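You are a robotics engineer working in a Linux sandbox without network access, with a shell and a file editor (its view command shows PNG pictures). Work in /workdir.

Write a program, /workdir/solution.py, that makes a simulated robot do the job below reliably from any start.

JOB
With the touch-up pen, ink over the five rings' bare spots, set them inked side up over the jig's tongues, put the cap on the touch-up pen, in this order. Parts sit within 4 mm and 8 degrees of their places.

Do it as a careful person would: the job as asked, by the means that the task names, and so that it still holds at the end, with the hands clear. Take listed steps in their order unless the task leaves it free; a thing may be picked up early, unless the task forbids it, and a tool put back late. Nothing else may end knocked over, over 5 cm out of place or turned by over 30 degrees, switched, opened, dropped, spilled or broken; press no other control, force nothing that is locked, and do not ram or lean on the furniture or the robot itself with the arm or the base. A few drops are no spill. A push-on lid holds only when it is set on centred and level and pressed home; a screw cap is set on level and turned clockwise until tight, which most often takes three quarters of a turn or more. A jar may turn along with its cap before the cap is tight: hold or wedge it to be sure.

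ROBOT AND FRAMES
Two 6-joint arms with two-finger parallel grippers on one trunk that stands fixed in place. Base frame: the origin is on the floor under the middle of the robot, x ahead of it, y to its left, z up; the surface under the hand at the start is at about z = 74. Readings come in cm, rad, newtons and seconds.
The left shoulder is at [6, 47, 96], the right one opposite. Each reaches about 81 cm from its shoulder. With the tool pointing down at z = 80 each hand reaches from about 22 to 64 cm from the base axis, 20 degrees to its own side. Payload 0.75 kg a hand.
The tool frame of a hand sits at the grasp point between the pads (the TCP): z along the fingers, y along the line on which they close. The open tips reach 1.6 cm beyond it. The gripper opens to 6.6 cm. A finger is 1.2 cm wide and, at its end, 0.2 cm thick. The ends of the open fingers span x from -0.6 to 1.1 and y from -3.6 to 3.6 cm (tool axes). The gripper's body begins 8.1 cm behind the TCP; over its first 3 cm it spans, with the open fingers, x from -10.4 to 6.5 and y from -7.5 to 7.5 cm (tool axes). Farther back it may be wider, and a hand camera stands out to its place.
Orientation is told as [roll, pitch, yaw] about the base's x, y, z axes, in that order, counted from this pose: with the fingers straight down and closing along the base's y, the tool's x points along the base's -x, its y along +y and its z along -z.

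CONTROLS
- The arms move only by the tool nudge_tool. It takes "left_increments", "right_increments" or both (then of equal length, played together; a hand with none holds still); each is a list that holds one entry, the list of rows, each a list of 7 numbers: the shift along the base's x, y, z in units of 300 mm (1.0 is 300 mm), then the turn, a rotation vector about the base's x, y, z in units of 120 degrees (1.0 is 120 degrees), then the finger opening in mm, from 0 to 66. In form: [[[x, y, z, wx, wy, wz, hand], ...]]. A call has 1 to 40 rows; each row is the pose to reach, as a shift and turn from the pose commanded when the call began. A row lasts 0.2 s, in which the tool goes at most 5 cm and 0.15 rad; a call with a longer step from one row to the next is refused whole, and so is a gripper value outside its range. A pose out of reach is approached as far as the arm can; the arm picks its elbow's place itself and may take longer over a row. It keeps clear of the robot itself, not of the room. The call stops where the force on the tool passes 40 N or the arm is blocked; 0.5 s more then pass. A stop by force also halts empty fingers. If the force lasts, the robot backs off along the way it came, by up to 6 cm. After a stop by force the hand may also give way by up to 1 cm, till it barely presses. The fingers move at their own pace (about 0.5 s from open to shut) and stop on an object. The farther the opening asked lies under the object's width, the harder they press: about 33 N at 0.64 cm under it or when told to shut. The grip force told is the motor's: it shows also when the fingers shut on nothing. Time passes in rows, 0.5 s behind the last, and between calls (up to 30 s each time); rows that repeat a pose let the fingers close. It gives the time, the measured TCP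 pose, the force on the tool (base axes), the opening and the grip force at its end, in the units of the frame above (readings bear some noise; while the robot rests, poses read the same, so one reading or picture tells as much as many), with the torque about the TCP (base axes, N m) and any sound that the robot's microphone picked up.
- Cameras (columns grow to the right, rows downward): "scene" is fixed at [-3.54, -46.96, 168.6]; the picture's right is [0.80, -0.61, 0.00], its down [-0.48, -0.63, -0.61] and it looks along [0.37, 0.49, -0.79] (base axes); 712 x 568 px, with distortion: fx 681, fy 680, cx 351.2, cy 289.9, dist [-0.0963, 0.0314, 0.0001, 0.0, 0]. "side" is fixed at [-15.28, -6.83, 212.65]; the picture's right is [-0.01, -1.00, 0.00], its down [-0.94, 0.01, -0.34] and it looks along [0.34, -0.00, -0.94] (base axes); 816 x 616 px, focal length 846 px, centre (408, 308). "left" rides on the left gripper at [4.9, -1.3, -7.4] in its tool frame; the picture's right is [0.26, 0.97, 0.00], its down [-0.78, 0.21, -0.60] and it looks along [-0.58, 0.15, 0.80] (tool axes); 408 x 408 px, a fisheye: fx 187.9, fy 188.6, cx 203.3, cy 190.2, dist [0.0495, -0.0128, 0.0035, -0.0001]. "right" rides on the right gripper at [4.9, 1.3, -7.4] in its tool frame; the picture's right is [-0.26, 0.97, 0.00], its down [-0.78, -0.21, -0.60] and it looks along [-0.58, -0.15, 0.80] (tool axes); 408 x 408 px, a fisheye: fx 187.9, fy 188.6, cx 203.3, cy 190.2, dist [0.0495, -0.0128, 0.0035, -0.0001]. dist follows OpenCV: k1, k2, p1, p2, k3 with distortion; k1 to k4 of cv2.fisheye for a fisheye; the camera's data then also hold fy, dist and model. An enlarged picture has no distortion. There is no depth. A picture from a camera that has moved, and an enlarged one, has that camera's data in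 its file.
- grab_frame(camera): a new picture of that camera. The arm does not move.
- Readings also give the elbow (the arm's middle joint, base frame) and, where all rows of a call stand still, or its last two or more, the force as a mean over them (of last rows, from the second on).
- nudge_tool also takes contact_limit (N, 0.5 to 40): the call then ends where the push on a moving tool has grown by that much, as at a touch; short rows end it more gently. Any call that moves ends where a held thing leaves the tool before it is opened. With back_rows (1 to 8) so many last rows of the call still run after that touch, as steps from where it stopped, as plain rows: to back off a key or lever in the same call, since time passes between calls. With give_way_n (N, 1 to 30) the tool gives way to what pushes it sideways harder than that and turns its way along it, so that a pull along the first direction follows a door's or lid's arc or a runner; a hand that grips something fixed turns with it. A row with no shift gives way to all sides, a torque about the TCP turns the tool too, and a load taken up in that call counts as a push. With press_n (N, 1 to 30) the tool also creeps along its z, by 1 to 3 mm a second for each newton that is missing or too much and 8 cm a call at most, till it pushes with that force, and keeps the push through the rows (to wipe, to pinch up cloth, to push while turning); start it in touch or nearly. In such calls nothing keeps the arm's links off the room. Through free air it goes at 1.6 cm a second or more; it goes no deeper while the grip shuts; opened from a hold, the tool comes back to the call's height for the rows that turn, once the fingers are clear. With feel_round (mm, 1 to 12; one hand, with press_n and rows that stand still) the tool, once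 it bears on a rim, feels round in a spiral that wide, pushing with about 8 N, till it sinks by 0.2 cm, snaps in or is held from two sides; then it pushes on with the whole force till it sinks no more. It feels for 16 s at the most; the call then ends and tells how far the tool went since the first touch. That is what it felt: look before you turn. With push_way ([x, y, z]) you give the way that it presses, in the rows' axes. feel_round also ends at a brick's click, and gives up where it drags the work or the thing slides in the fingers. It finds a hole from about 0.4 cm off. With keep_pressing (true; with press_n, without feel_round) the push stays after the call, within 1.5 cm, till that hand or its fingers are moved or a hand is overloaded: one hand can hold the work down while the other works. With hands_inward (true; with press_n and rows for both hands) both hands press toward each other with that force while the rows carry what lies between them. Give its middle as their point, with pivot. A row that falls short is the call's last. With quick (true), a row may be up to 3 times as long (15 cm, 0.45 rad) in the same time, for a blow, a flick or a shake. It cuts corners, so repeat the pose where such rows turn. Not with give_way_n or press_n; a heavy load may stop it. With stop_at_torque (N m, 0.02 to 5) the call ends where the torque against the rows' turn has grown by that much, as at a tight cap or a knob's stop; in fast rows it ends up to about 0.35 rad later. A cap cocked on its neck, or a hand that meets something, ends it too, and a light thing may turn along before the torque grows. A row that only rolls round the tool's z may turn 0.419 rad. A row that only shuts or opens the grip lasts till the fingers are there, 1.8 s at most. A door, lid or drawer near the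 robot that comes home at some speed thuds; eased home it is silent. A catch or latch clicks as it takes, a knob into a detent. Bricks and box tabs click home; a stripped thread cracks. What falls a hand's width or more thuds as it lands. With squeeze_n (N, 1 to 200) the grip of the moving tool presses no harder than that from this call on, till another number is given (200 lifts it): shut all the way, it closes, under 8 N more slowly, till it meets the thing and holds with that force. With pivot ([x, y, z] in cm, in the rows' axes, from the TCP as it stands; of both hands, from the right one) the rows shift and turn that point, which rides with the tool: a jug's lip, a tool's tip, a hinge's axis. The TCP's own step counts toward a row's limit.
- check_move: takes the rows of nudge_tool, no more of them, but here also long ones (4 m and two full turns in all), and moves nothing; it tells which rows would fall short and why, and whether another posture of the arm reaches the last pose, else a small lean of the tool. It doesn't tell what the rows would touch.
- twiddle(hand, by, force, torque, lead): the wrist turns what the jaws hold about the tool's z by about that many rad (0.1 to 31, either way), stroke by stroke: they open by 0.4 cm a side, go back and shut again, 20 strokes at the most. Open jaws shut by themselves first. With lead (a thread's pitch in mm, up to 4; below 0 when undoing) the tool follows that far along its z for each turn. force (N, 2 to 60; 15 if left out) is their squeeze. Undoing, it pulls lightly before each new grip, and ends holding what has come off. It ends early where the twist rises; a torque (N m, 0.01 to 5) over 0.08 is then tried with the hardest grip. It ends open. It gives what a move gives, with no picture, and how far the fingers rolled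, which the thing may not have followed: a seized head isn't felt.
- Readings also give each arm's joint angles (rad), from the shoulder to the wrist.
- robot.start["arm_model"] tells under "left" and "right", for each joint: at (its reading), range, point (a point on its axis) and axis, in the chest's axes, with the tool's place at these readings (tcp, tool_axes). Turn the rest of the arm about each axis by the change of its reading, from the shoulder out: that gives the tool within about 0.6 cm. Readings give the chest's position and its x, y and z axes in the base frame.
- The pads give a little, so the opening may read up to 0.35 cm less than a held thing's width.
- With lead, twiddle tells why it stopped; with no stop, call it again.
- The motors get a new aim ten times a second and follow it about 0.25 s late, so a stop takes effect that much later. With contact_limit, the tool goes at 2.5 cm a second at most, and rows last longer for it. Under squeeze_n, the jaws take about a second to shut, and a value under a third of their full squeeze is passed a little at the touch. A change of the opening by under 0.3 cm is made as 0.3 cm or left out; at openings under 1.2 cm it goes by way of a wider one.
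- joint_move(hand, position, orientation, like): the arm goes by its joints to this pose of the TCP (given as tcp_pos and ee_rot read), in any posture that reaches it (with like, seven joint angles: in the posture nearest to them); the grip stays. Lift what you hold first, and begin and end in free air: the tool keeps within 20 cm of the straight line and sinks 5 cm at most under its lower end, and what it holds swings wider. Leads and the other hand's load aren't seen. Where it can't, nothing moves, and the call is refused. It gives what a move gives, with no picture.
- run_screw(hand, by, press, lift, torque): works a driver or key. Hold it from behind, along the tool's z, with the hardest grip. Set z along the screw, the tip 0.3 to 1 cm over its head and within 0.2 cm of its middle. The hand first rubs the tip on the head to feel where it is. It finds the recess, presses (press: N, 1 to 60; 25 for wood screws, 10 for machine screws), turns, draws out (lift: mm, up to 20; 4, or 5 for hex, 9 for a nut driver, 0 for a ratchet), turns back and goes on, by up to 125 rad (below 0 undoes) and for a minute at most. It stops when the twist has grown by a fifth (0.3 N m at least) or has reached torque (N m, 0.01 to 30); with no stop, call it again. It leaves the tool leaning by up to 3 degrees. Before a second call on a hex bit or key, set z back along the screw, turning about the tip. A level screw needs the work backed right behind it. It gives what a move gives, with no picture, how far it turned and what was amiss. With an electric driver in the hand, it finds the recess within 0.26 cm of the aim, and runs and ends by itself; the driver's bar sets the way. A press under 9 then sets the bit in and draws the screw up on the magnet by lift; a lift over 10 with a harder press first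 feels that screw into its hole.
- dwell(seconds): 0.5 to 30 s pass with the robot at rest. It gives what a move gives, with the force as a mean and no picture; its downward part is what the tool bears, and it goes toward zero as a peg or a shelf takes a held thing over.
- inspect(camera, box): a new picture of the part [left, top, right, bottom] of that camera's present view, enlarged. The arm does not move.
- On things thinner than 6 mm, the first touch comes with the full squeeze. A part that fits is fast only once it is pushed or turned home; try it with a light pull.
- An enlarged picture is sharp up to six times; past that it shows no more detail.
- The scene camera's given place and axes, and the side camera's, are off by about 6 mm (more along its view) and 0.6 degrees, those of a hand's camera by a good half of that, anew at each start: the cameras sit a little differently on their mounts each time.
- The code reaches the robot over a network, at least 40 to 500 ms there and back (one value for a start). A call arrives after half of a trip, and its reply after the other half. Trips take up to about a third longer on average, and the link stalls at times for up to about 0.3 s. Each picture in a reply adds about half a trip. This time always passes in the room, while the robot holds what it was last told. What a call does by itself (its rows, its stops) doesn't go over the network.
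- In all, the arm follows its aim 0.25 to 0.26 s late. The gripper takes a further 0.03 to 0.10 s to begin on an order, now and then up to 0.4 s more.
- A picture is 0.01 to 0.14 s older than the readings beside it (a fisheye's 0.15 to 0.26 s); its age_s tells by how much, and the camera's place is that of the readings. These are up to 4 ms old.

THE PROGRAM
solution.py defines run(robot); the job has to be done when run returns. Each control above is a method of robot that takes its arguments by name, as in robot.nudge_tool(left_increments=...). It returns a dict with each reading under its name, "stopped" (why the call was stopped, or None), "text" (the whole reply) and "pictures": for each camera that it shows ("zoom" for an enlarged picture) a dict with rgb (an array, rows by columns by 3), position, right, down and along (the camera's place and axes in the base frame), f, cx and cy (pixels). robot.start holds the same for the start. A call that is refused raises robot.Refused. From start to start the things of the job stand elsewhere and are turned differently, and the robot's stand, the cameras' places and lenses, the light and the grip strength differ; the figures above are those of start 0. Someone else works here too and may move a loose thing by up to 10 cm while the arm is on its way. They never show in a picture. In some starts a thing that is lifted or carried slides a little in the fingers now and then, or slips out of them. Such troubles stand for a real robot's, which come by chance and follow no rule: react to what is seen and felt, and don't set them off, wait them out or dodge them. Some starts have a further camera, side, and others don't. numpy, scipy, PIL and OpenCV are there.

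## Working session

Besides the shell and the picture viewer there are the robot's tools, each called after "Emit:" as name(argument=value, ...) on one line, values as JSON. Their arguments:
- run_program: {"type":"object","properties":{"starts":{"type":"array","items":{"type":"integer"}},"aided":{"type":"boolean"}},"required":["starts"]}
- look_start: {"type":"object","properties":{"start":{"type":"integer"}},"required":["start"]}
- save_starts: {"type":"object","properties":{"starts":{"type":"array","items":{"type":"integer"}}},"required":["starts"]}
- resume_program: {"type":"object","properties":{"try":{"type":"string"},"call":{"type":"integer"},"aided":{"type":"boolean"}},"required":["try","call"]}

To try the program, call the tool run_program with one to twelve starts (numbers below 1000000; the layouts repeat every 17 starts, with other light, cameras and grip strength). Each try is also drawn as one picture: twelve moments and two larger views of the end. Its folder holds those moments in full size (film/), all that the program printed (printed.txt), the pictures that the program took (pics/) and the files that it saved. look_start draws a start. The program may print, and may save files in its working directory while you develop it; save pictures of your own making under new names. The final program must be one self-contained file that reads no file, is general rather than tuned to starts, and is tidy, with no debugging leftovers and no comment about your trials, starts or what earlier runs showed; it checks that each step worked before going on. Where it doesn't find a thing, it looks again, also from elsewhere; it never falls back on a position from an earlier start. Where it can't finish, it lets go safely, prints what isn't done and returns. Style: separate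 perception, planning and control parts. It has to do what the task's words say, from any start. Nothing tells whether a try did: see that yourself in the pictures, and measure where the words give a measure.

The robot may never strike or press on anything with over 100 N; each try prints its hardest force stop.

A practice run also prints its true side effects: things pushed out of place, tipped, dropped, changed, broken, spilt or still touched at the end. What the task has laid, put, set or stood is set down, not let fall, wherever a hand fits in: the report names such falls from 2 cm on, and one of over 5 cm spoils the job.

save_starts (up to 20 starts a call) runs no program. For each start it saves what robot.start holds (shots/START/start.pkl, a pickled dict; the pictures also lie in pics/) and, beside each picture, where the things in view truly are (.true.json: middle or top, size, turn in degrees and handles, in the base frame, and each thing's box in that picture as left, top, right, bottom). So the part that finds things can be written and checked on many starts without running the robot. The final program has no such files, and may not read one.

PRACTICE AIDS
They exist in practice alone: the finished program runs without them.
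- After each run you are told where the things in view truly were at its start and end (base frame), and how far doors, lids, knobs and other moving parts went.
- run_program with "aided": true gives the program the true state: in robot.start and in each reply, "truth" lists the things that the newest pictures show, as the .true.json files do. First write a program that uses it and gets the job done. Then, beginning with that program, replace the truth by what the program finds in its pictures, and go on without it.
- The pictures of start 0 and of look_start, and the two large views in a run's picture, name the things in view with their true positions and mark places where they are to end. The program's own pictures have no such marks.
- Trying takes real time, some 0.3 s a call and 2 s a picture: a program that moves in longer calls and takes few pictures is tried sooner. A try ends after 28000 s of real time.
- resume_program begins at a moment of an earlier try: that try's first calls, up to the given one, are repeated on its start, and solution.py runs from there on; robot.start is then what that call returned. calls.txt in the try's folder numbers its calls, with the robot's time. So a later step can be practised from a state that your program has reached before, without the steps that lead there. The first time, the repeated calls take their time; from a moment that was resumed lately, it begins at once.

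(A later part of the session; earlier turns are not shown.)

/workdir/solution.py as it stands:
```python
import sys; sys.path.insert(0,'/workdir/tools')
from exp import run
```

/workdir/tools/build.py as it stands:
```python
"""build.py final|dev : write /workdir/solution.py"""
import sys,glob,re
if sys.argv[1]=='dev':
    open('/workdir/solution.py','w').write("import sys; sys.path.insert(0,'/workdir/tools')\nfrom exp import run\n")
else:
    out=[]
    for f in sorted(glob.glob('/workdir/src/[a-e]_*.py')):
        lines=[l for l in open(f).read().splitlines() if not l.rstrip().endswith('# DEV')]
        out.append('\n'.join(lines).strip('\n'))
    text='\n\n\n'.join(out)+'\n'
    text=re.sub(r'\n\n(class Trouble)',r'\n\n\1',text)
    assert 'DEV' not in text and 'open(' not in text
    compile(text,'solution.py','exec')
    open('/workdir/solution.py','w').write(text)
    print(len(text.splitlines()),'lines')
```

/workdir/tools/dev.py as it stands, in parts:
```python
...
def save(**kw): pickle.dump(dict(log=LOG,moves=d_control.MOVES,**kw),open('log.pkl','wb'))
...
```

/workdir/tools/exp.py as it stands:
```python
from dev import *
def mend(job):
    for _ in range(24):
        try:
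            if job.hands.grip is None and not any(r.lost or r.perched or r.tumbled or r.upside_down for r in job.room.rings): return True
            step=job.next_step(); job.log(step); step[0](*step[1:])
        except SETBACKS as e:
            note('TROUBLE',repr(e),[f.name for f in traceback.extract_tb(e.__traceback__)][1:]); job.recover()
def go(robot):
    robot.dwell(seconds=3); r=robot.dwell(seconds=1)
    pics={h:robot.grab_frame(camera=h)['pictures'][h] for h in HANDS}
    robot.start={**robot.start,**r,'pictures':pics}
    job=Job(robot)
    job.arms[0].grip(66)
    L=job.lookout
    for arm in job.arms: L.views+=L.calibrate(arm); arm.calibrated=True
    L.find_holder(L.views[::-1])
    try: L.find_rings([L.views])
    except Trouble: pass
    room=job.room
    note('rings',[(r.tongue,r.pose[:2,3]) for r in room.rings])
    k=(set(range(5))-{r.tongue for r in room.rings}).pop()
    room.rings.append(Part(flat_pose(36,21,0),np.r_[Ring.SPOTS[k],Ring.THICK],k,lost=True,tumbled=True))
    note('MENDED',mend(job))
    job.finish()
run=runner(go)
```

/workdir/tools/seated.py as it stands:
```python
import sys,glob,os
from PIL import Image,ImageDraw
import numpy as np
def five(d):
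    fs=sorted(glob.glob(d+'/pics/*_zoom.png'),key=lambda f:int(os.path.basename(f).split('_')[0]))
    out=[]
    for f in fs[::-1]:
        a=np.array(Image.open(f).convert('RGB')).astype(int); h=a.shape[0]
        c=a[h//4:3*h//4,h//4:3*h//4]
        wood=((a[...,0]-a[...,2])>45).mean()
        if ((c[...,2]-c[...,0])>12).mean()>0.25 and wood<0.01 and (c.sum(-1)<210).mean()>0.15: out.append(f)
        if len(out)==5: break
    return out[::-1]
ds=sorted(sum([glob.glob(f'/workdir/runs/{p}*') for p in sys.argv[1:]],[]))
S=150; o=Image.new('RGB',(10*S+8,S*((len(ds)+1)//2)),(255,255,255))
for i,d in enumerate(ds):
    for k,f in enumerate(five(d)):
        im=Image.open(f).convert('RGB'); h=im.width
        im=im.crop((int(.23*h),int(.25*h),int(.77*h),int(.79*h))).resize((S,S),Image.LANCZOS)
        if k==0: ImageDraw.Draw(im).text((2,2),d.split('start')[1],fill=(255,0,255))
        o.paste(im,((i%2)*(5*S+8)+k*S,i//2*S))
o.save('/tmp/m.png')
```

Emit:
resume_program(try="082_start6021", call=97)

```text
start 6021: the program ran to its end; ended at 417 s after 107 calls; force stops 0; side effects: none; picture: runs/086_start6021/film.png
truly, at the start (base frame, cm): touch-up pen middle [47.0, -24.5, 81.7], turned -71.0 degrees; drying jig middle [58.4, 9.0, 75.5], turned -90.0 degrees; coated ring middle [37.8, 25.2, 74.2], turned -122.0 degrees; coated ring middle [42.5, 38.6, 74.2], turned -178.0 degrees; coated ring middle [40.8, 8.9, 74.2], turned 122.0 degrees; coated ring middle [46.3, 19.4, 74.2], turned -150.0 degrees; coated ring middle [37.3, -11.0, 74.2], turned 162.0 degrees; pen cap middle [45.1, -18.6, 76.5], turned -71.0 degrees; pen holder middle [46.1, -21.3, 77.3], turned -71.0 degrees
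truly, at the end (base frame, cm): touch-up pen middle [47.0, -24.5, 81.7], turned -71.0 degrees; drying jig middle [58.4, 9.0, 75.5], turned -90.0 degrees; coated ring middle [35.4, 25.2, 74.2], turned -119.0 degrees; coated ring middle [42.5, 38.6, 74.2], turned -178.0 degrees; coated ring middle [40.8, 8.9, 74.2], turned 122.0 degrees; coated ring middle [37.6, 16.1, 74.2], turned -154.0 degrees; coated ring middle [37.3, -11.0, 74.2], turned 162.0 degrees; ring bundle middle [54.6, -59.0, 76.1], turned -75.0 degrees; raw slider middle [43.9, 79.5, 76.5], turned -90.0 degrees; tray left front ear middle [43.5, -77.2, 74.1], turned to 0.0 degrees (shut 90.0, open 0.0); raw rectangle ring middle [48.2, 79.5, 76.5], turned -90.0 degrees; tray left inner wall middle [52.6, -71.7, 74.1], turned to 0.0 degrees (shut 90.0, open 0.0); pen holder middle [46.1, -21.3, 77.3], turned -71.0 degrees
truly, parts that move: tray left front ear turns from 90 (shut) to 0 (open) degrees: 0 at the start, 0 to 0 on the way, 0 at the end; tray left inner wall turns from 90 (shut) to 0 (open) degrees: 0 at the start, 0 to 0 on the way, 0 at the end; tray left wall top turns from 90 (shut) to 0 (open) degrees: 0 at the start, 0 to 0 on the way, 0 at the end
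Not done: 5 rings not inked, 5 rings not on the jig, the pen not capped.
```

```bash
cd /workdir && python tools/build.py final && python -m py_compile solution.py && awk 'length>120' solution.py; grep -n "DEV\|open(\|pickle\|note(" solution.py | grep -v "self.note(\|def note(" ; cp solution.py /tmp/final_087.py; diff /tmp/final_081.py solution.py | grep -c '^[<>]'; wc -l solution.py
```

```text
2794 lines
106
2794 solution.py
```

Emit:
run_program(starts=[7000,7001,7002,7003,7004,7005,7006,7007,7008,7009,7010,7011])

```text
start 7000: the program ran to its end; ended at 994 s after 904 calls; force stops 0; side effects: none; picture: runs/087_start7000/film.png
truly, at the start (base frame, cm): touch-up pen middle [49.4, -8.2, 81.7], turned -73.0 degrees; drying jig middle [53.4, 24.0, 75.5], turned -90.0 degrees; coated ring middle [44.0, 36.9, 74.2], turned 70.0 degrees; coated ring middle [42.5, 8.8, 74.2], turned -10.0 degrees; coated ring middle [45.6, 16.4, 74.2], turned -68.0 degrees; coated ring middle [33.1, 15.0, 74.2], turned 106.0 degrees; coated ring middle [33.9, 1.4, 74.2], turned -49.0 degrees; pen cap middle [47.7, -2.2, 76.5], turned -73.0 degrees; pen holder middle [48.6, -5.0, 77.3], turned -73.0 degrees
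truly, at the end (base frame, cm): touch-up pen middle [49.2, -8.0, 82.6], turned -88.0 degrees; drying jig middle [53.4, 24.0, 75.5], turned -90.0 degrees; coated ring middle [53.7, 39.2, 76.0], turned -91.0 degrees; coated ring middle [53.6, 31.6, 76.0], turned -90.0 degrees; coated ring middle [53.7, 24.0, 76.0], turned -90.0 degrees; coated ring middle [53.7, 16.3, 76.0], turned -90.0 degrees; coated ring middle [53.6, 8.8, 76.0], turned -90.0 degrees; tray left front ear middle [38.5, -62.2, 74.1], turned to 0.0 degrees (shut 90.0, open 0.0); ring bundle middle [49.6, -44.0, 76.1], turned -75.0 degrees; tray left inner wall middle [47.6, -56.7, 74.1], turned to 0.0 degrees (shut 90.0, open 0.0); tray left wall top middle [47.6, -59.5, 74.1], turned to 0.0 degrees (shut 90.0, open 0.0); tray left outer wall middle [47.6, -62.3, 74.1], turned to 0.0 degrees (shut 90.0, open 0.0); tray front wall middle [38.4, -75.0, 74.1], turned to 0.0 degrees (shut 90.0, open 0.0); tray left back ear middle [56.6, -62.2, 74.1], turned to 0.0 degrees (shut 90.0, open 0.0); tray middle [47.6, -75.0, 74.1], turned -90.0 degrees
truly, parts that move: tray left front ear turns from 90 (shut) to 0 (open) degrees: 0 at the start, 0 to 0 on the way, 0 at the end; tray left inner wall turns from 90 (shut) to 0 (open) degrees: 0 at the start, 0 to 0 on the way, 0 at the end; tray left wall top turns from 90 (shut) to 0 (open) degrees: 0 at the start, 0 to 0 on the way, 0 at the end; tray left outer wall turns from 90 (shut) to 0 (open) degrees: 0 at the start, 0 to 0 on the way, 0 at the end; tray front wall turns from 90 (shut) to 0 (open) degrees: 0 at the start, 0 to 0 on the way, 0 at the end; tray left back ear turns from 90 (shut) to 0 (open) degrees: 0 at the start, 0 to 0 on the way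, 0 at the end
Done.

start 7001: the program ran to its end; ended at 1384 s after 1222 calls; force stops 0; side effects: none; picture: runs/087_start7001/film.png
truly, at the start (base frame, cm): touch-up pen middle [38.0, -17.9, 81.7], turned -108.0 degrees; drying jig middle [53.4, 14.0, 75.5], turned -90.0 degrees; coated ring middle [34.5, 7.0, 74.2], turned 133.0 degrees; coated ring middle [44.3, 48.8, 74.2], turned -6.0 degrees; coated ring middle [44.3, 13.6, 74.2], turned 138.0 degrees; coated ring middle [41.8, -1.2, 74.2], turned 14.0 degrees; coated ring middle [41.3, -28.3, 74.2], turned -47.0 degrees; pen holder middle [39.1, -14.8, 77.3], turned -108.0 degrees; pen cap middle [40.0, -12.1, 76.5], turned -108.0 degrees; drying leaflet middle [70.9, 20.7, 87.3], turned -89.0 degrees
truly, at the end (base frame, cm): touch-up pen middle [37.7, -17.8, 82.6], turned -108.0 degrees; drying jig middle [53.4, 14.0, 75.5], turned -90.0 degrees; coated ring middle [53.7, 29.2, 76.0], turned -90.0 degrees; coated ring middle [53.7, 21.5, 76.0], turned -90.0 degrees; coated ring middle [53.7, 13.9, 76.0], turned -90.0 degrees; coated ring middle [53.7, 6.4, 76.0], turned -90.0 degrees; coated ring middle [53.6, -1.2, 76.0], turned -89.0 degrees; ring bundle middle [49.6, -54.0, 76.1], turned -75.0 degrees; tray left front ear middle [38.5, -72.2, 74.1], turned to 0.0 degrees (shut 90.0, open 0.0); tray left inner wall middle [47.6, -66.7, 74.1], turned to 0.0 degrees (shut 90.0, open 0.0); tray left wall top middle [47.6, -69.5, 74.1], turned to 0.0 degrees (shut 90.0, open 0.0); tray left outer wall middle [47.6, -72.3, 74.1], turned to 0.0 degrees (shut 90.0, open 0.0); raw slider middle [38.9, 84.5, 76.5], turned -90.0 degrees; pen cap middle [37.7, -17.8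, 76.6], turned -112.0 degrees
truly, parts that move: tray left front ear turns from 90 (shut) to 0 (open) degrees: 0 at the start, 0 to 0 on the way, 0 at the end; tray left inner wall turns from 90 (shut) to 0 (open) degrees: 0 at the start, 0 to 0 on the way, 0 at the end; tray left wall top turns from 90 (shut) to 0 (open) degrees: 0 at the start, 0 to 0 on the way, 0 at the end; tray left outer wall turns from 90 (shut) to 0 (open) degrees: 0 at the start, 0 to 0 on the way, 0 at the end; tray left back ear turns from 90 (shut) to 0 (open) degrees: 0 at the start, 0 to 0 on the way, 0 at the end
Trying again: the pen did not go into its hole.
Trying again: a ring did not go down over its tongue.
Trying again: a ring did not go down over its tongue.
Trying again: a ring did not go down over its tongue.
Trying again: the ring is not seen in the fingers.
Trying again: the pen did not go into its hole.
Done.

start 7002: the program ran to its end; ended at 879 s after 805 calls; force stops 0; side effects: none; picture: runs/087_start7002/film.png
truly, at the start (base frame, cm): touch-up pen middle [37.7, -33.6, 81.7], turned -90.0 degrees; drying jig middle [53.3, -1.0, 75.5], turned -90.0 degrees; coated ring middle [39.9, 5.7, 74.2], turned 176.0 degrees; coated ring middle [32.0, 1.2, 74.2], turned -149.0 degrees; coated ring middle [57.8, 24.5, 74.2], turned -65.0 degrees; coated ring middle [44.0, -4.6, 74.2], turned -92.0 degrees; coated ring middle [42.1, -17.2, 74.2], turned -169.0 degrees; pen holder middle [37.8, -30.3, 77.3], turned -90.0 degrees; pen cap middle [37.8, -27.5, 76.5], turned -90.0 degrees; ring bundle middle [49.6, -69.0, 76.1], turned -75.0 degrees
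truly, at the end (base frame, cm): touch-up pen middle [37.9, -33.5, 82.6], turned -92.0 degrees; drying jig middle [53.3, -1.0, 75.5], turned -90.0 degrees; coated ring middle [53.7, 14.2, 76.0], turned -90.0 degrees; coated ring middle [53.7, 6.5, 76.0], turned -90.0 degrees; coated ring middle [53.6, -1.1, 76.0], turned -89.0 degrees; coated ring middle [53.6, -8.6, 76.0], turned -90.0 degrees; coated ring middle [53.6, -16.2, 76.0], turned -90.0 degrees; pen cap middle [37.9, -33.5, 76.6], turned -94.0 degrees; pen holder middle [37.9, -30.3, 77.3], turned -90.0 degrees; ring bundle middle [49.6, -69.0, 76.1], turned -75.0 degrees; casting holder middle [49.6, 69.5, 74.8], turned -90.0 degrees
Trying again: a ring is not where it was.
Done.

start 7003: the program ran to its end; ended at 1257 s after 953 calls; force stops 0; side effects: none; picture: runs/087_start7003/film.png
truly, at the start (base frame, cm): touch-up pen middle [48.2, -31.7, 81.7], turned -67.0 degrees; drying jig middle [53.3, -1.0, 75.5], turned -90.0 degrees; coated ring middle [45.9, 29.0, 74.2], turned -78.0 degrees; coated ring middle [33.0, -15.5, 74.2], turned 16.0 degrees; coated ring middle [38.0, -3.4, 74.2], turned 112.0 degrees; coated ring middle [40.7, 13.3, 74.2], turned 111.0 degrees; coated ring middle [37.2, -36.7, 74.2], turned -99.0 degrees; pen holder middle [47.0, -28.7, 77.3], turned -67.0 degrees; pen cap middle [45.9, -26.0, 76.5], turned -67.0 degrees; ring bundle middle [49.6, -69.0, 76.1], turned -75.0 degrees
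truly, at the end (base frame, cm): touch-up pen middle [48.3, -31.3, 82.6], turned -73.0 degrees; drying jig middle [53.3, -1.0, 75.5], turned -90.0 degrees; coated ring middle [53.6, 14.2, 76.0], turned -90.0 degrees; coated ring middle [53.6, 6.6, 76.0], turned -89.0 degrees; coated ring middle [53.7, -1.0, 76.0], turned -90.0 degrees; coated ring middle [53.7, -8.6, 76.0], turned -90.0 degrees; coated ring middle [53.6, -16.3, 76.0], turned -90.0 degrees; ring bundle middle [49.6, -69.0, 76.1], turned -75.0 degrees; pen cap middle [48.3, -31.3, 76.6], turned -64.0 degrees; pen holder middle [46.9, -28.5, 77.3], turned -65.0 degrees
Trying again: the left arm was stopped: stopped in row 4 (left hand): the held thing left the tool; the commanded pose is now the measured one.
Trying again: a ring is not where it was.
Done.

start 7004: the program ran to its end; ended at 969 s after 708 calls; force stops 0; side effects: none; picture: runs/087_start7004/film.png
truly, at the start (base frame, cm): touch-up pen middle [40.3, -33.3, 81.7], turned -101.0 degrees; drying jig middle [43.4, 4.0, 75.5], turned -90.0 degrees; coated ring middle [32.3, 22.8, 74.2], turned -115.0 degrees; coated ring middle [33.3, -17.9, 74.2], turned -4.0 degrees; coated ring middle [33.6, 5.6, 74.2], turned 152.0 degrees; coated ring middle [26.1, -3.2, 74.2], turned -51.0 degrees; coated ring middle [26.0, -19.6, 74.2], turned -13.0 degrees; pen holder middle [41.1, -30.1, 77.3], turned -101.0 degrees; pen cap middle [41.6, -27.2, 76.5], turned -101.0 degrees; drying leaflet middle [65.4, 16.4, 87.3], turned -97.0 degrees; ring bundle middle [39.7, -64.0, 76.1], turned -75.0 degrees; lot basket middle [69.6, -38.0, 77.5], turned -86.0 degrees
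truly, at the end (base frame, cm): touch-up pen middle [40.5, -33.2, 82.6], turned -103.0 degrees; drying jig middle [43.4, 4.0, 75.5], turned -90.0 degrees; coated ring middle [43.7, 19.3, 76.0], turned -90.0 degrees; coated ring middle [43.7, 11.6, 76.0], turned -91.0 degrees; coated ring middle [43.7, 4.0, 76.0], turned -90.0 degrees; coated ring middle [43.6, -3.6, 76.0], turned -90.0 degrees; coated ring middle [43.7, -11.2, 76.0], turned -90.0 degrees; ring bundle middle [39.7, -64.0, 76.1], turned -75.0 degrees; raw slider middle [28.9, 74.5, 76.5], turned -90.0 degrees; pen cap middle [40.5, -33.2, 76.6], turned -103.0 degrees; raw rectangle ring middle [33.2, 74.5, 76.5], turned -90.0 degrees; raw d-ring middle [37.5, 74.5, 76.6], turned -90.0 degrees; pen holder middle [41.1, -30.1, 77.3], turned -101.0 degrees; raw rectangle ring middle [41.8, 74.5, 76.5], turned -90.0 degrees; casting holder middle [39.6, 74.5, 74.8], turned -90.0 degrees; tray left inner wall middle [37.6, -76.7, 74.1], turned to 0.0 degrees (shut 90.0, open 0.0)
truly, parts that move: tray left inner wall turns from 90 (shut) to 0 (open) degrees: 0 at the start, 0 to 0 on the way, 0 at the end; tray left wall top turns from 90 (shut) to 0 (open) degrees: 0 at the start, 0 to 0 on the way, 0 at the end; tray left front ear turns from 90 (shut) to 0 (open) degrees: 0 at the start, 0 to 0 on the way, 0 at the end; tray left outer wall turns from 90 (shut) to 0 (open) degrees: 0 at the start, 0 to 0 on the way, 0 at the end
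Done.

start 7005: the program ran to its end; ended at 1064 s after 931 calls; force stops 0; side effects: none; picture: runs/087_start7005/film.png
truly, at the start (base frame, cm): touch-up pen middle [30.6, -14.6, 81.7], turned -74.0 degrees; drying jig middle [48.4, 19.0, 75.5], turned -90.0 degrees; coated ring middle [30.6, 39.1, 74.2], turned -63.0 degrees; coated ring middle [41.0, 45.7, 74.2], turned 62.0 degrees; coated ring middle [38.5, 22.6, 74.2], turned -70.0 degrees; coated ring middle [27.0, 9.7, 74.2], turned 57.0 degrees; coated ring middle [41.7, 4.4, 74.2], turned 115.0 degrees; pen cap middle [29.0, -8.6, 76.5], turned -74.0 degrees; pen holder middle [29.8, -11.4, 77.3], turned -74.0 degrees; drying leaflet middle [72.6, 32.9, 87.3], turned -87.0 degrees
truly, at the end (base frame, cm): touch-up pen middle [30.6, -14.3, 82.6], turned -76.0 degrees; drying jig middle [48.4, 19.0, 75.5], turned -90.0 degrees; coated ring middle [48.7, 34.3, 76.0], turned -90.0 degrees; coated ring middle [48.7, 26.6, 76.0], turned -90.0 degrees; coated ring middle [48.7, 19.0, 76.0], turned -90.0 degrees; coated ring middle [48.7, 11.4, 76.0], turned -90.0 degrees; coated ring middle [48.6, 3.8, 76.0], turned -90.0 degrees; ring bundle middle [44.7, -49.0, 76.1], turned -75.0 degrees; tray left front ear middle [33.5, -67.2, 74.1], turned to 0.0 degrees (shut 90.0, open 0.0); tray left inner wall middle [42.6, -61.7, 74.1], turned to 0.0 degrees (shut 90.0, open 0.0); tray left wall top middle [42.6, -64.5, 74.1], turned to 0.0 degrees (shut 90.0, open 0.0); tray left outer wall middle [42.6, -67.3, 74.1], turned to 0.0 degrees (shut 90.0, open 0.0); tray front wall middle [33.4, -80.0, 74.1], turned to 0.0 degrees (shut 90.0, open 0.0); tray left back ear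 middle [51.7, -67.2, 74.1], turned to 0.0 degrees (shut 90.0, open 0.0); tray middle [42.6, -80.0, 74.1], turned -90.0 degrees
truly, parts that move: tray left front ear turns from 90 (shut) to 0 (open) degrees: 0 at the start, 0 to 0 on the way, 0 at the end; tray left inner wall turns from 90 (shut) to 0 (open) degrees: 0 at the start, 0 to 0 on the way, 0 at the end; tray left wall top turns from 90 (shut) to 0 (open) degrees: 0 at the start, 0 to 0 on the way, 0 at the end; tray left outer wall turns from 90 (shut) to 0 (open) degrees: 0 at the start, 0 to 0 on the way, 0 at the end; tray front wall turns from 90 (shut) to 0 (open) degrees: 0 at the start, 0 to 0 on the way, 0 at the end; tray left back ear turns from 90 (shut) to 0 (open) degrees: 0 at the start, 0 to 0 on the way, 0 at the end
Trying again: a ring is not where it was.
Trying again: a ring is not where it was.
Trying again: a ring is not where it was.
Done.

start 7006: the program ran to its end; ended at 1211 s after 940 calls; force stops 0; side effects: none; picture: runs/087_start7006/film.png
truly, at the start (base frame, cm): touch-up pen middle [46.7, -18.8, 81.7], turned -72.0 degrees; drying jig middle [48.4, 14.0, 75.5], turned -90.0 degrees; coated ring middle [40.5, 16.0, 74.2], turned 164.0 degrees; coated ring middle [38.7, 2.5, 74.2], turned -115.0 degrees; coated ring middle [31.6, -15.1, 74.2], turned 29.0 degrees; coated ring middle [30.7, 24.1, 74.2], turned -61.0 degrees; coated ring middle [27.2, -4.2, 74.2], turned -124.0 degrees; pen holder middle [45.8, -15.6, 77.3], turned -72.0 degrees; pen cap middle [44.9, -12.8, 76.5], turned -72.0 degrees; drying leaflet middle [72.5, 8.8, 87.3], turned -94.0 degrees; ring bundle middle [44.6, -54.0, 76.1], turned -75.0 degrees
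truly, at the end (base frame, cm): touch-up pen middle [46.7, -18.4, 82.6], turned -69.0 degrees; drying jig middle [48.4, 14.0, 75.5], turned -90.0 degrees; coated ring middle [48.7, 29.1, 76.0], turned -90.0 degrees; coated ring middle [48.7, 21.6, 76.0], turned -90.0 degrees; coated ring middle [48.7, 14.0, 76.0], turned -91.0 degrees; coated ring middle [48.7, 6.4, 76.0], turned -90.0 degrees; coated ring middle [48.6, -1.2, 76.0], turned -90.0 degrees; ring bundle middle [44.6, -54.0, 76.1], turned -75.0 degrees; tray left inner wall middle [42.6, -66.7, 74.1], turned to 0.0 degrees (shut 90.0, open 0.0); tray left front ear middle [33.5, -72.2, 74.1], turned to 0.0 degrees (shut 90.0, open 0.0); tray left wall top middle [42.6, -69.5, 74.1], turned to 0.0 degrees (shut 90.0, open 0.0); tray left outer wall middle [42.6, -72.3, 74.1], turned to 0.0 degrees (shut 90.0, open 0.0); raw slider middle [33.9, 84.5, 76.5], turned -90.0 degrees; tray left back ear middle [51.6, -72.2, 74.1], turned to 0.0 degrees (shut 90.0, open 0.0); raw rectangle ring middle [38.2, 84.5, 76.5], turned -90.0 degrees; raw d-ring middle [42.5, 84.5, 76.6], turned -90.0 degrees
truly, parts that move: tray left inner wall turns from 90 (shut) to 0 (open) degrees: 0 at the start, 0 to 0 on the way, 0 at the end; tray left front ear turns from 90 (shut) to 0 (open) degrees: 0 at the start, 0 to 0 on the way, 0 at the end; tray left wall top turns from 90 (shut) to 0 (open) degrees: 0 at the start, 0 to 0 on the way, 0 at the end; tray left outer wall turns from 90 (shut) to 0 (open) degrees: 0 at the start, 0 to 0 on the way, 0 at the end; tray left back ear turns from 90 (shut) to 0 (open) degrees: 0 at the start, 0 to 0 on the way, 0 at the end; tray front wall turns from 90 (shut) to 0 (open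) degrees: 0 at the start, 0 to 0 on the way, 0 at the end
Done.

start 7007: the program ran to its end; ended at 953 s after 857 calls; force stops 0; side effects: none; picture: runs/087_start7007/film.png
truly, at the start (base frame, cm): touch-up pen middle [47.0, -24.5, 81.7], turned -71.0 degrees; drying jig middle [58.4, 9.0, 75.5], turned -90.0 degrees; coated ring middle [37.8, 25.2, 74.2], turned -122.0 degrees; coated ring middle [42.5, 38.6, 74.2], turned -178.0 degrees; coated ring middle [40.8, 8.9, 74.2], turned 122.0 degrees; coated ring middle [46.3, 19.4, 74.2], turned -150.0 degrees; coated ring middle [37.3, -11.0, 74.2], turned 162.0 degrees; pen cap middle [45.1, -18.6, 76.5], turned -71.0 degrees; pen holder middle [46.1, -21.3, 77.3], turned -71.0 degrees
truly, at the end (base frame, cm): touch-up pen middle [46.9, -24.5, 82.6], turned -77.0 degrees; drying jig middle [58.4, 9.0, 75.5], turned -90.0 degrees; coated ring middle [58.7, 24.1, 76.0], turned -90.0 degrees; coated ring middle [58.6, 16.6, 76.0], turned -90.0 degrees; coated ring middle [58.6, 9.0, 76.0], turned -90.0 degrees; coated ring middle [58.7, 1.4, 76.0], turned -90.0 degrees; coated ring middle [58.6, -6.2, 76.0], turned -90.0 degrees; ring bundle middle [54.6, -59.0, 76.1], turned -75.0 degrees; tray left front ear middle [43.5, -77.2, 74.1], turned to 0.0 degrees (shut 90.0, open 0.0); raw slider middle [43.9, 79.5, 76.5], turned -90.0 degrees; pen cap middle [46.9, -24.5, 76.6], turned -73.0 degrees; tray left inner wall middle [52.6, -71.7, 74.1], turned to 0.0 degrees (shut 90.0, open 0.0); raw rectangle ring middle [48.2, 79.5, 76.5], turned -90.0 degrees; pen holder middle [46.0, -21.5, 77.3], turned -72.0 degrees; tray left wall top middle [52.6, -74.5, 74.1], turned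 to 0.0 degrees (shut 90.0, open 0.0)
truly, parts that move: tray left front ear turns from 90 (shut) to 0 (open) degrees: 0 at the start, 0 to 0 on the way, 0 at the end; tray left inner wall turns from 90 (shut) to 0 (open) degrees: 0 at the start, 0 to 0 on the way, 0 at the end; tray left wall top turns from 90 (shut) to 0 (open) degrees: 0 at the start, 0 to 0 on the way, 0 at the end
Done.

start 7008: the program ran to its end; ended at 1429 s after 1000 calls; force stops 0; side effects: none; picture: runs/087_start7008/film.png
truly, at the start (base frame, cm): touch-up pen middle [47.7, -18.0, 81.7], turned -88.0 degrees; drying jig middle [58.4, 9.0, 75.5], turned -90.0 degrees; coated ring middle [39.8, 23.6, 74.2], turned -165.0 degrees; coated ring middle [43.2, 32.1, 74.2], turned -41.0 degrees; coated ring middle [62.2, -17.6, 74.2], turned 123.0 degrees; coated ring middle [48.5, 21.0, 74.2], turned 46.0 degrees; coated ring middle [37.6, -26.3, 74.2], turned -109.0 degrees; pen holder middle [47.7, -14.7, 77.3], turned -88.0 degrees; pen cap middle [47.6, -11.8, 76.5], turned -88.0 degrees
truly, at the end (base frame, cm): touch-up pen middle [47.6, -18.0, 82.6], turned -96.0 degrees; drying jig middle [58.4, 9.0, 75.5], turned -90.0 degrees; coated ring middle [58.6, 24.2, 76.0], turned -90.0 degrees; coated ring middle [58.6, 16.6, 76.0], turned -90.0 degrees; coated ring middle [58.6, 8.9, 76.0], turned -91.0 degrees; coated ring middle [58.6, 1.4, 76.0], turned -90.0 degrees; coated ring middle [58.6, -6.2, 76.0], turned -90.0 degrees; ring bundle middle [54.6, -59.0, 76.1], turned -75.0 degrees; tray left front ear middle [43.5, -77.2, 74.1], turned to 0.0 degrees (shut 90.0, open 0.0); tray left inner wall middle [52.6, -71.7, 74.1], turned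 to 0.0 degrees (shut 90.0, open 0.0)
truly, parts that move: tray left front ear turns from 90 (shut) to 0 (open) degrees: 0 at the start, 0 to 0 on the way, 0 at the end; tray left inner wall turns from 90 (shut) to 0 (open) degrees: 0 at the start, 0 to 0 on the way, 0 at the end; tray left wall top turns from 90 (shut) to 0 (open) degrees: 0 at the start, 0 to 0 on the way, 0 at the end
Trying again: a ring is not where it was.
Trying again: the left arm was stopped: stopped in row 5 (left hand): the held thing left the tool; the commanded pose is now the measured one.
Done.

start 7009: the program ran to its end; ended at 1307 s after 1026 calls; force stops 0; side effects: none; picture: runs/087_start7009/film.png
truly, at the start (base frame, cm): touch-up pen middle [34.0, -22.4, 81.7], turned -74.0 degrees; drying jig middle [48.4, 14.0, 75.5], turned -90.0 degrees; coated ring middle [35.8, 33.3, 74.2], turned 127.0 degrees; coated ring middle [28.6, 17.0, 74.2], turned 176.0 degrees; coated ring middle [33.2, -8.5, 74.2], turned -12.0 degrees; coated ring middle [30.0, 6.5, 74.2], turned 142.0 degrees; coated ring middle [55.3, -13.9, 74.2], turned -147.0 degrees; pen holder middle [33.2, -19.2, 77.3], turned -74.0 degrees; pen cap middle [32.4, -16.4, 76.5], turned -74.0 degrees; ring bundle middle [44.6, -54.0, 76.1], turned -75.0 degrees; lot basket middle [74.6, -28.0, 77.5], turned -86.0 degrees
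truly, at the end (base frame, cm): touch-up pen middle [34.1, -21.8, 82.6], turned -73.0 degrees; drying jig middle [48.4, 14.0, 75.5], turned -90.0 degrees; coated ring middle [48.6, 29.1, 76.0], turned -90.0 degrees; coated ring middle [48.7, 21.6, 76.0], turned -90.0 degrees; coated ring middle [48.7, 14.0, 76.0], turned -89.0 degrees; coated ring middle [48.7, 6.4, 76.0], turned -90.0 degrees; coated ring middle [48.6, -1.2, 76.0], turned -90.0 degrees; ring bundle middle [44.6, -54.0, 76.1], turned -75.0 degrees; tray left inner wall middle [42.6, -66.7, 74.1], turned to 0.0 degrees (shut 90.0, open 0.0); tray left front ear middle [33.5, -72.2, 74.1], turned to 0.0 degrees (shut 90.0, open 0.0); tray left outer wall middle [42.6, -72.3, 74.1], turned to 0.0 degrees (shut 90.0, open 0.0); pen cap middle [34.1, -21.8, 76.6], turned -78.0 degrees; pen holder middle [33.2, -18.8, 77.3], turned -74.0 degrees; tray left back ear middle [51.6, -72.2, 74.1], turned to 0.0 degrees (shut 90.0, open 0.0); raw slider middle [33.9, 84.5, 76.5], turned -90.0 degrees; raw rectangle ring middle [38.2, 84.5, 76.5], turned -90.0 degrees
truly, parts that move: tray left inner wall turns from 90 (shut) to 0 (open) degrees: 0 at the start, 0 to 0 on the way, 0 at the end; tray left front ear turns from 90 (shut) to 0 (open) degrees: 0 at the start, 0 to 0 on the way, 0 at the end; tray left wall top turns from 90 (shut) to 0 (open) degrees: 0 at the start, 0 to 0 on the way, 0 at the end; tray left outer wall turns from 90 (shut) to 0 (open) degrees: 0 at the start, 0 to 0 on the way, 0 at the end; tray left back ear turns from 90 (shut) to 0 (open) degrees: 0 at the start, 0 to 0 on the way, 0 at the end
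Trying again: the pen does not reach a ring.
Trying again: a ring does not rest on its seat.
Done.

start 7010: the program ran to its end; ended at 1239 s after 878 calls; force stops 0; side effects: none; picture: runs/087_start7010/film.png
truly, at the start (base frame, cm): touch-up pen middle [49.0, -27.0, 81.7], turned -65.0 degrees; drying jig middle [48.4, 9.0, 75.5], turned -90.0 degrees; coated ring middle [33.0, 25.5, 74.2], turned 45.0 degrees; coated ring middle [25.9, 10.5, 74.2], turned -120.0 degrees; coated ring middle [39.2, 0.5, 74.2], turned -66.0 degrees; coated ring middle [28.9, -3.6, 74.2], turned -173.0 degrees; coated ring middle [38.7, 13.4, 74.2], turned 107.0 degrees; pen cap middle [46.5, -21.4, 76.5], turned -65.0 degrees; pen holder middle [47.7, -24.0, 77.3], turned -65.0 degrees
truly, at the end (base frame, cm): touch-up pen middle [48.9, -26.8, 82.6], turned -74.0 degrees; drying jig middle [48.4, 9.0, 75.5], turned -90.0 degrees; coated ring middle [48.7, 24.2, 76.0], turned -90.0 degrees; coated ring middle [48.7, 16.6, 76.0], turned -89.0 degrees; coated ring middle [48.7, 9.0, 76.0], turned -90.0 degrees; coated ring middle [48.6, 1.4, 76.0], turned -90.0 degrees; coated ring middle [48.7, -6.2, 76.0], turned -90.0 degrees; ring bundle middle [44.6, -59.0, 76.1], turned -75.0 degrees; tray left inner wall middle [42.6, -71.7, 74.1], turned to 0.0 degrees (shut 90.0, open 0.0); tray left front ear middle [33.5, -77.2, 74.1], turned to 0.0 degrees (shut 90.0, open 0.0); raw slider middle [33.9, 79.5, 76.5], turned -90.0 degrees; raw rectangle ring middle [38.2, 79.5, 76.5], turned -90.0 degrees; tray left outer wall middle [42.6, -77.3, 74.1], turned to 0.0 degrees (shut 90.0, open 0.0); raw d-ring middle [42.5, 79.5, 76.6], turned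 -90.0 degrees; pen cap middle [48.9, -26.8, 76.6], turned -74.0 degrees; pen holder middle [47.7, -24.0, 77.3], turned -67.0 degrees
truly, parts that move: tray left inner wall turns from 90 (shut) to 0 (open) degrees: 0 at the start, 0 to 0 on the way, 0 at the end; tray left front ear turns from 90 (shut) to 0 (open) degrees: 0 at the start, 0 to 0 on the way, 0 at the end; tray left wall top turns from 90 (shut) to 0 (open) degrees: 0 at the start, 0 to 0 on the way, 0 at the end; tray left outer wall turns from 90 (shut) to 0 (open) degrees: 0 at the start, 0 to 0 on the way, 0 at the end; tray left back ear turns from 90 (shut) to 0 (open) degrees: 0 at the start, 0 to 0 on the way, 0 at the end
Done.

start 7011: the program ran to its end; ended at 1152 s after 872 calls; force stops 0; side effects: none; picture: runs/087_start7011/film.png
truly, at the start (base frame, cm): touch-up pen middle [49.9, -22.7, 81.7], turned -56.0 degrees; drying jig middle [48.4, 9.0, 75.5], turned -90.0 degrees; coated ring middle [39.9, 18.9, 74.2], turned -36.0 degrees; coated ring middle [26.4, 6.3, 74.2], turned -116.0 degrees; coated ring middle [26.8, 29.3, 74.2], turned 132.0 degrees; coated ring middle [42.8, 39.0, 74.2], turned 18.0 degrees; coated ring middle [36.8, 0.5, 74.2], turned -33.0 degrees; pen cap middle [46.5, -17.6, 76.5], turned -56.0 degrees; pen holder middle [48.2, -19.9, 77.3], turned -56.0 degrees; drying leaflet middle [72.3, 15.1, 87.3], turned -77.0 degrees
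truly, at the end (base frame, cm): touch-up pen middle [49.9, -22.6, 82.6], turned -53.0 degrees; drying jig middle [48.4, 9.0, 75.5], turned -90.0 degrees; coated ring middle [48.6, 24.2, 76.0], turned -90.0 degrees; coated ring middle [48.6, 16.6, 76.0], turned -89.0 degrees; coated ring middle [48.6, 9.0, 76.0], turned -90.0 degrees; coated ring middle [48.7, 1.4, 76.0], turned -89.0 degrees; coated ring middle [48.6, -6.2, 76.0], turned -90.0 degrees; ring bundle middle [44.7, -59.0, 76.1], turned -75.0 degrees; tray left inner wall middle [42.6, -71.7, 74.1], turned to 0.0 degrees (shut 90.0, open 0.0); raw slider middle [33.9, 79.5, 76.5], turned -90.0 degrees; tray left front ear middle [33.5, -77.2, 74.1], turned to 0.0 degrees (shut 90.0, open 0.0); raw rectangle ring middle [38.2, 79.5, 76.5], turned -90.0 degrees; raw d-ring middle [42.5, 79.5, 76.6], turned -90.0 degrees; tray left outer wall middle [42.6, -77.3, 74.1], turned to 0.0 degrees (shut 90.0, open 0.0); raw rectangle ring middle [46.8, 79.5, 76.5], turned -90.0 degrees; casting holder middle [44.6, 79.5, 74.8], turned -90.0 degrees
truly, parts that move: tray left inner wall turns from 90 (shut) to 0 (open) degrees: 0 at the start, 0 to 0 on the way, 0 at the end; tray left front ear turns from 90 (shut) to 0 (open) degrees: 0 at the start, 0 to 0 on the way, 0 at the end; tray left wall top turns from 90 (shut) to 0 (open) degrees: 0 at the start, 0 to 0 on the way, 0 at the end; tray left outer wall turns from 90 (shut) to 0 (open) degrees: 0 at the start, 0 to 0 on the way, 0 at the end
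Done.
```

```bash
cd /workdir && sed -e 's/len(out)==5/len(out)==6/' -e "s#/tmp/m.png#/tmp/m6.png#" -e 's/10\*S+8/12*S+8/; s/5\*S+8/6*S+8/' tools/seated.py > /tmp/seated6.py && python /tmp/seated6.py 082_start5020 && python tools/seated.py 087 && python - <<'EOF'
from PIL import Image
a=Image.open('/tmp/m.png'); b=Image.open('/tmp/m6.png')
o=Image.new('RGB',(a.width,a.height+b.height),(255,255,255)); o.paste(a,(0,0)); o.paste(b,(0,a.height)); o.save('/tmp/m.png')
EOF
```

```text
(no output)
```

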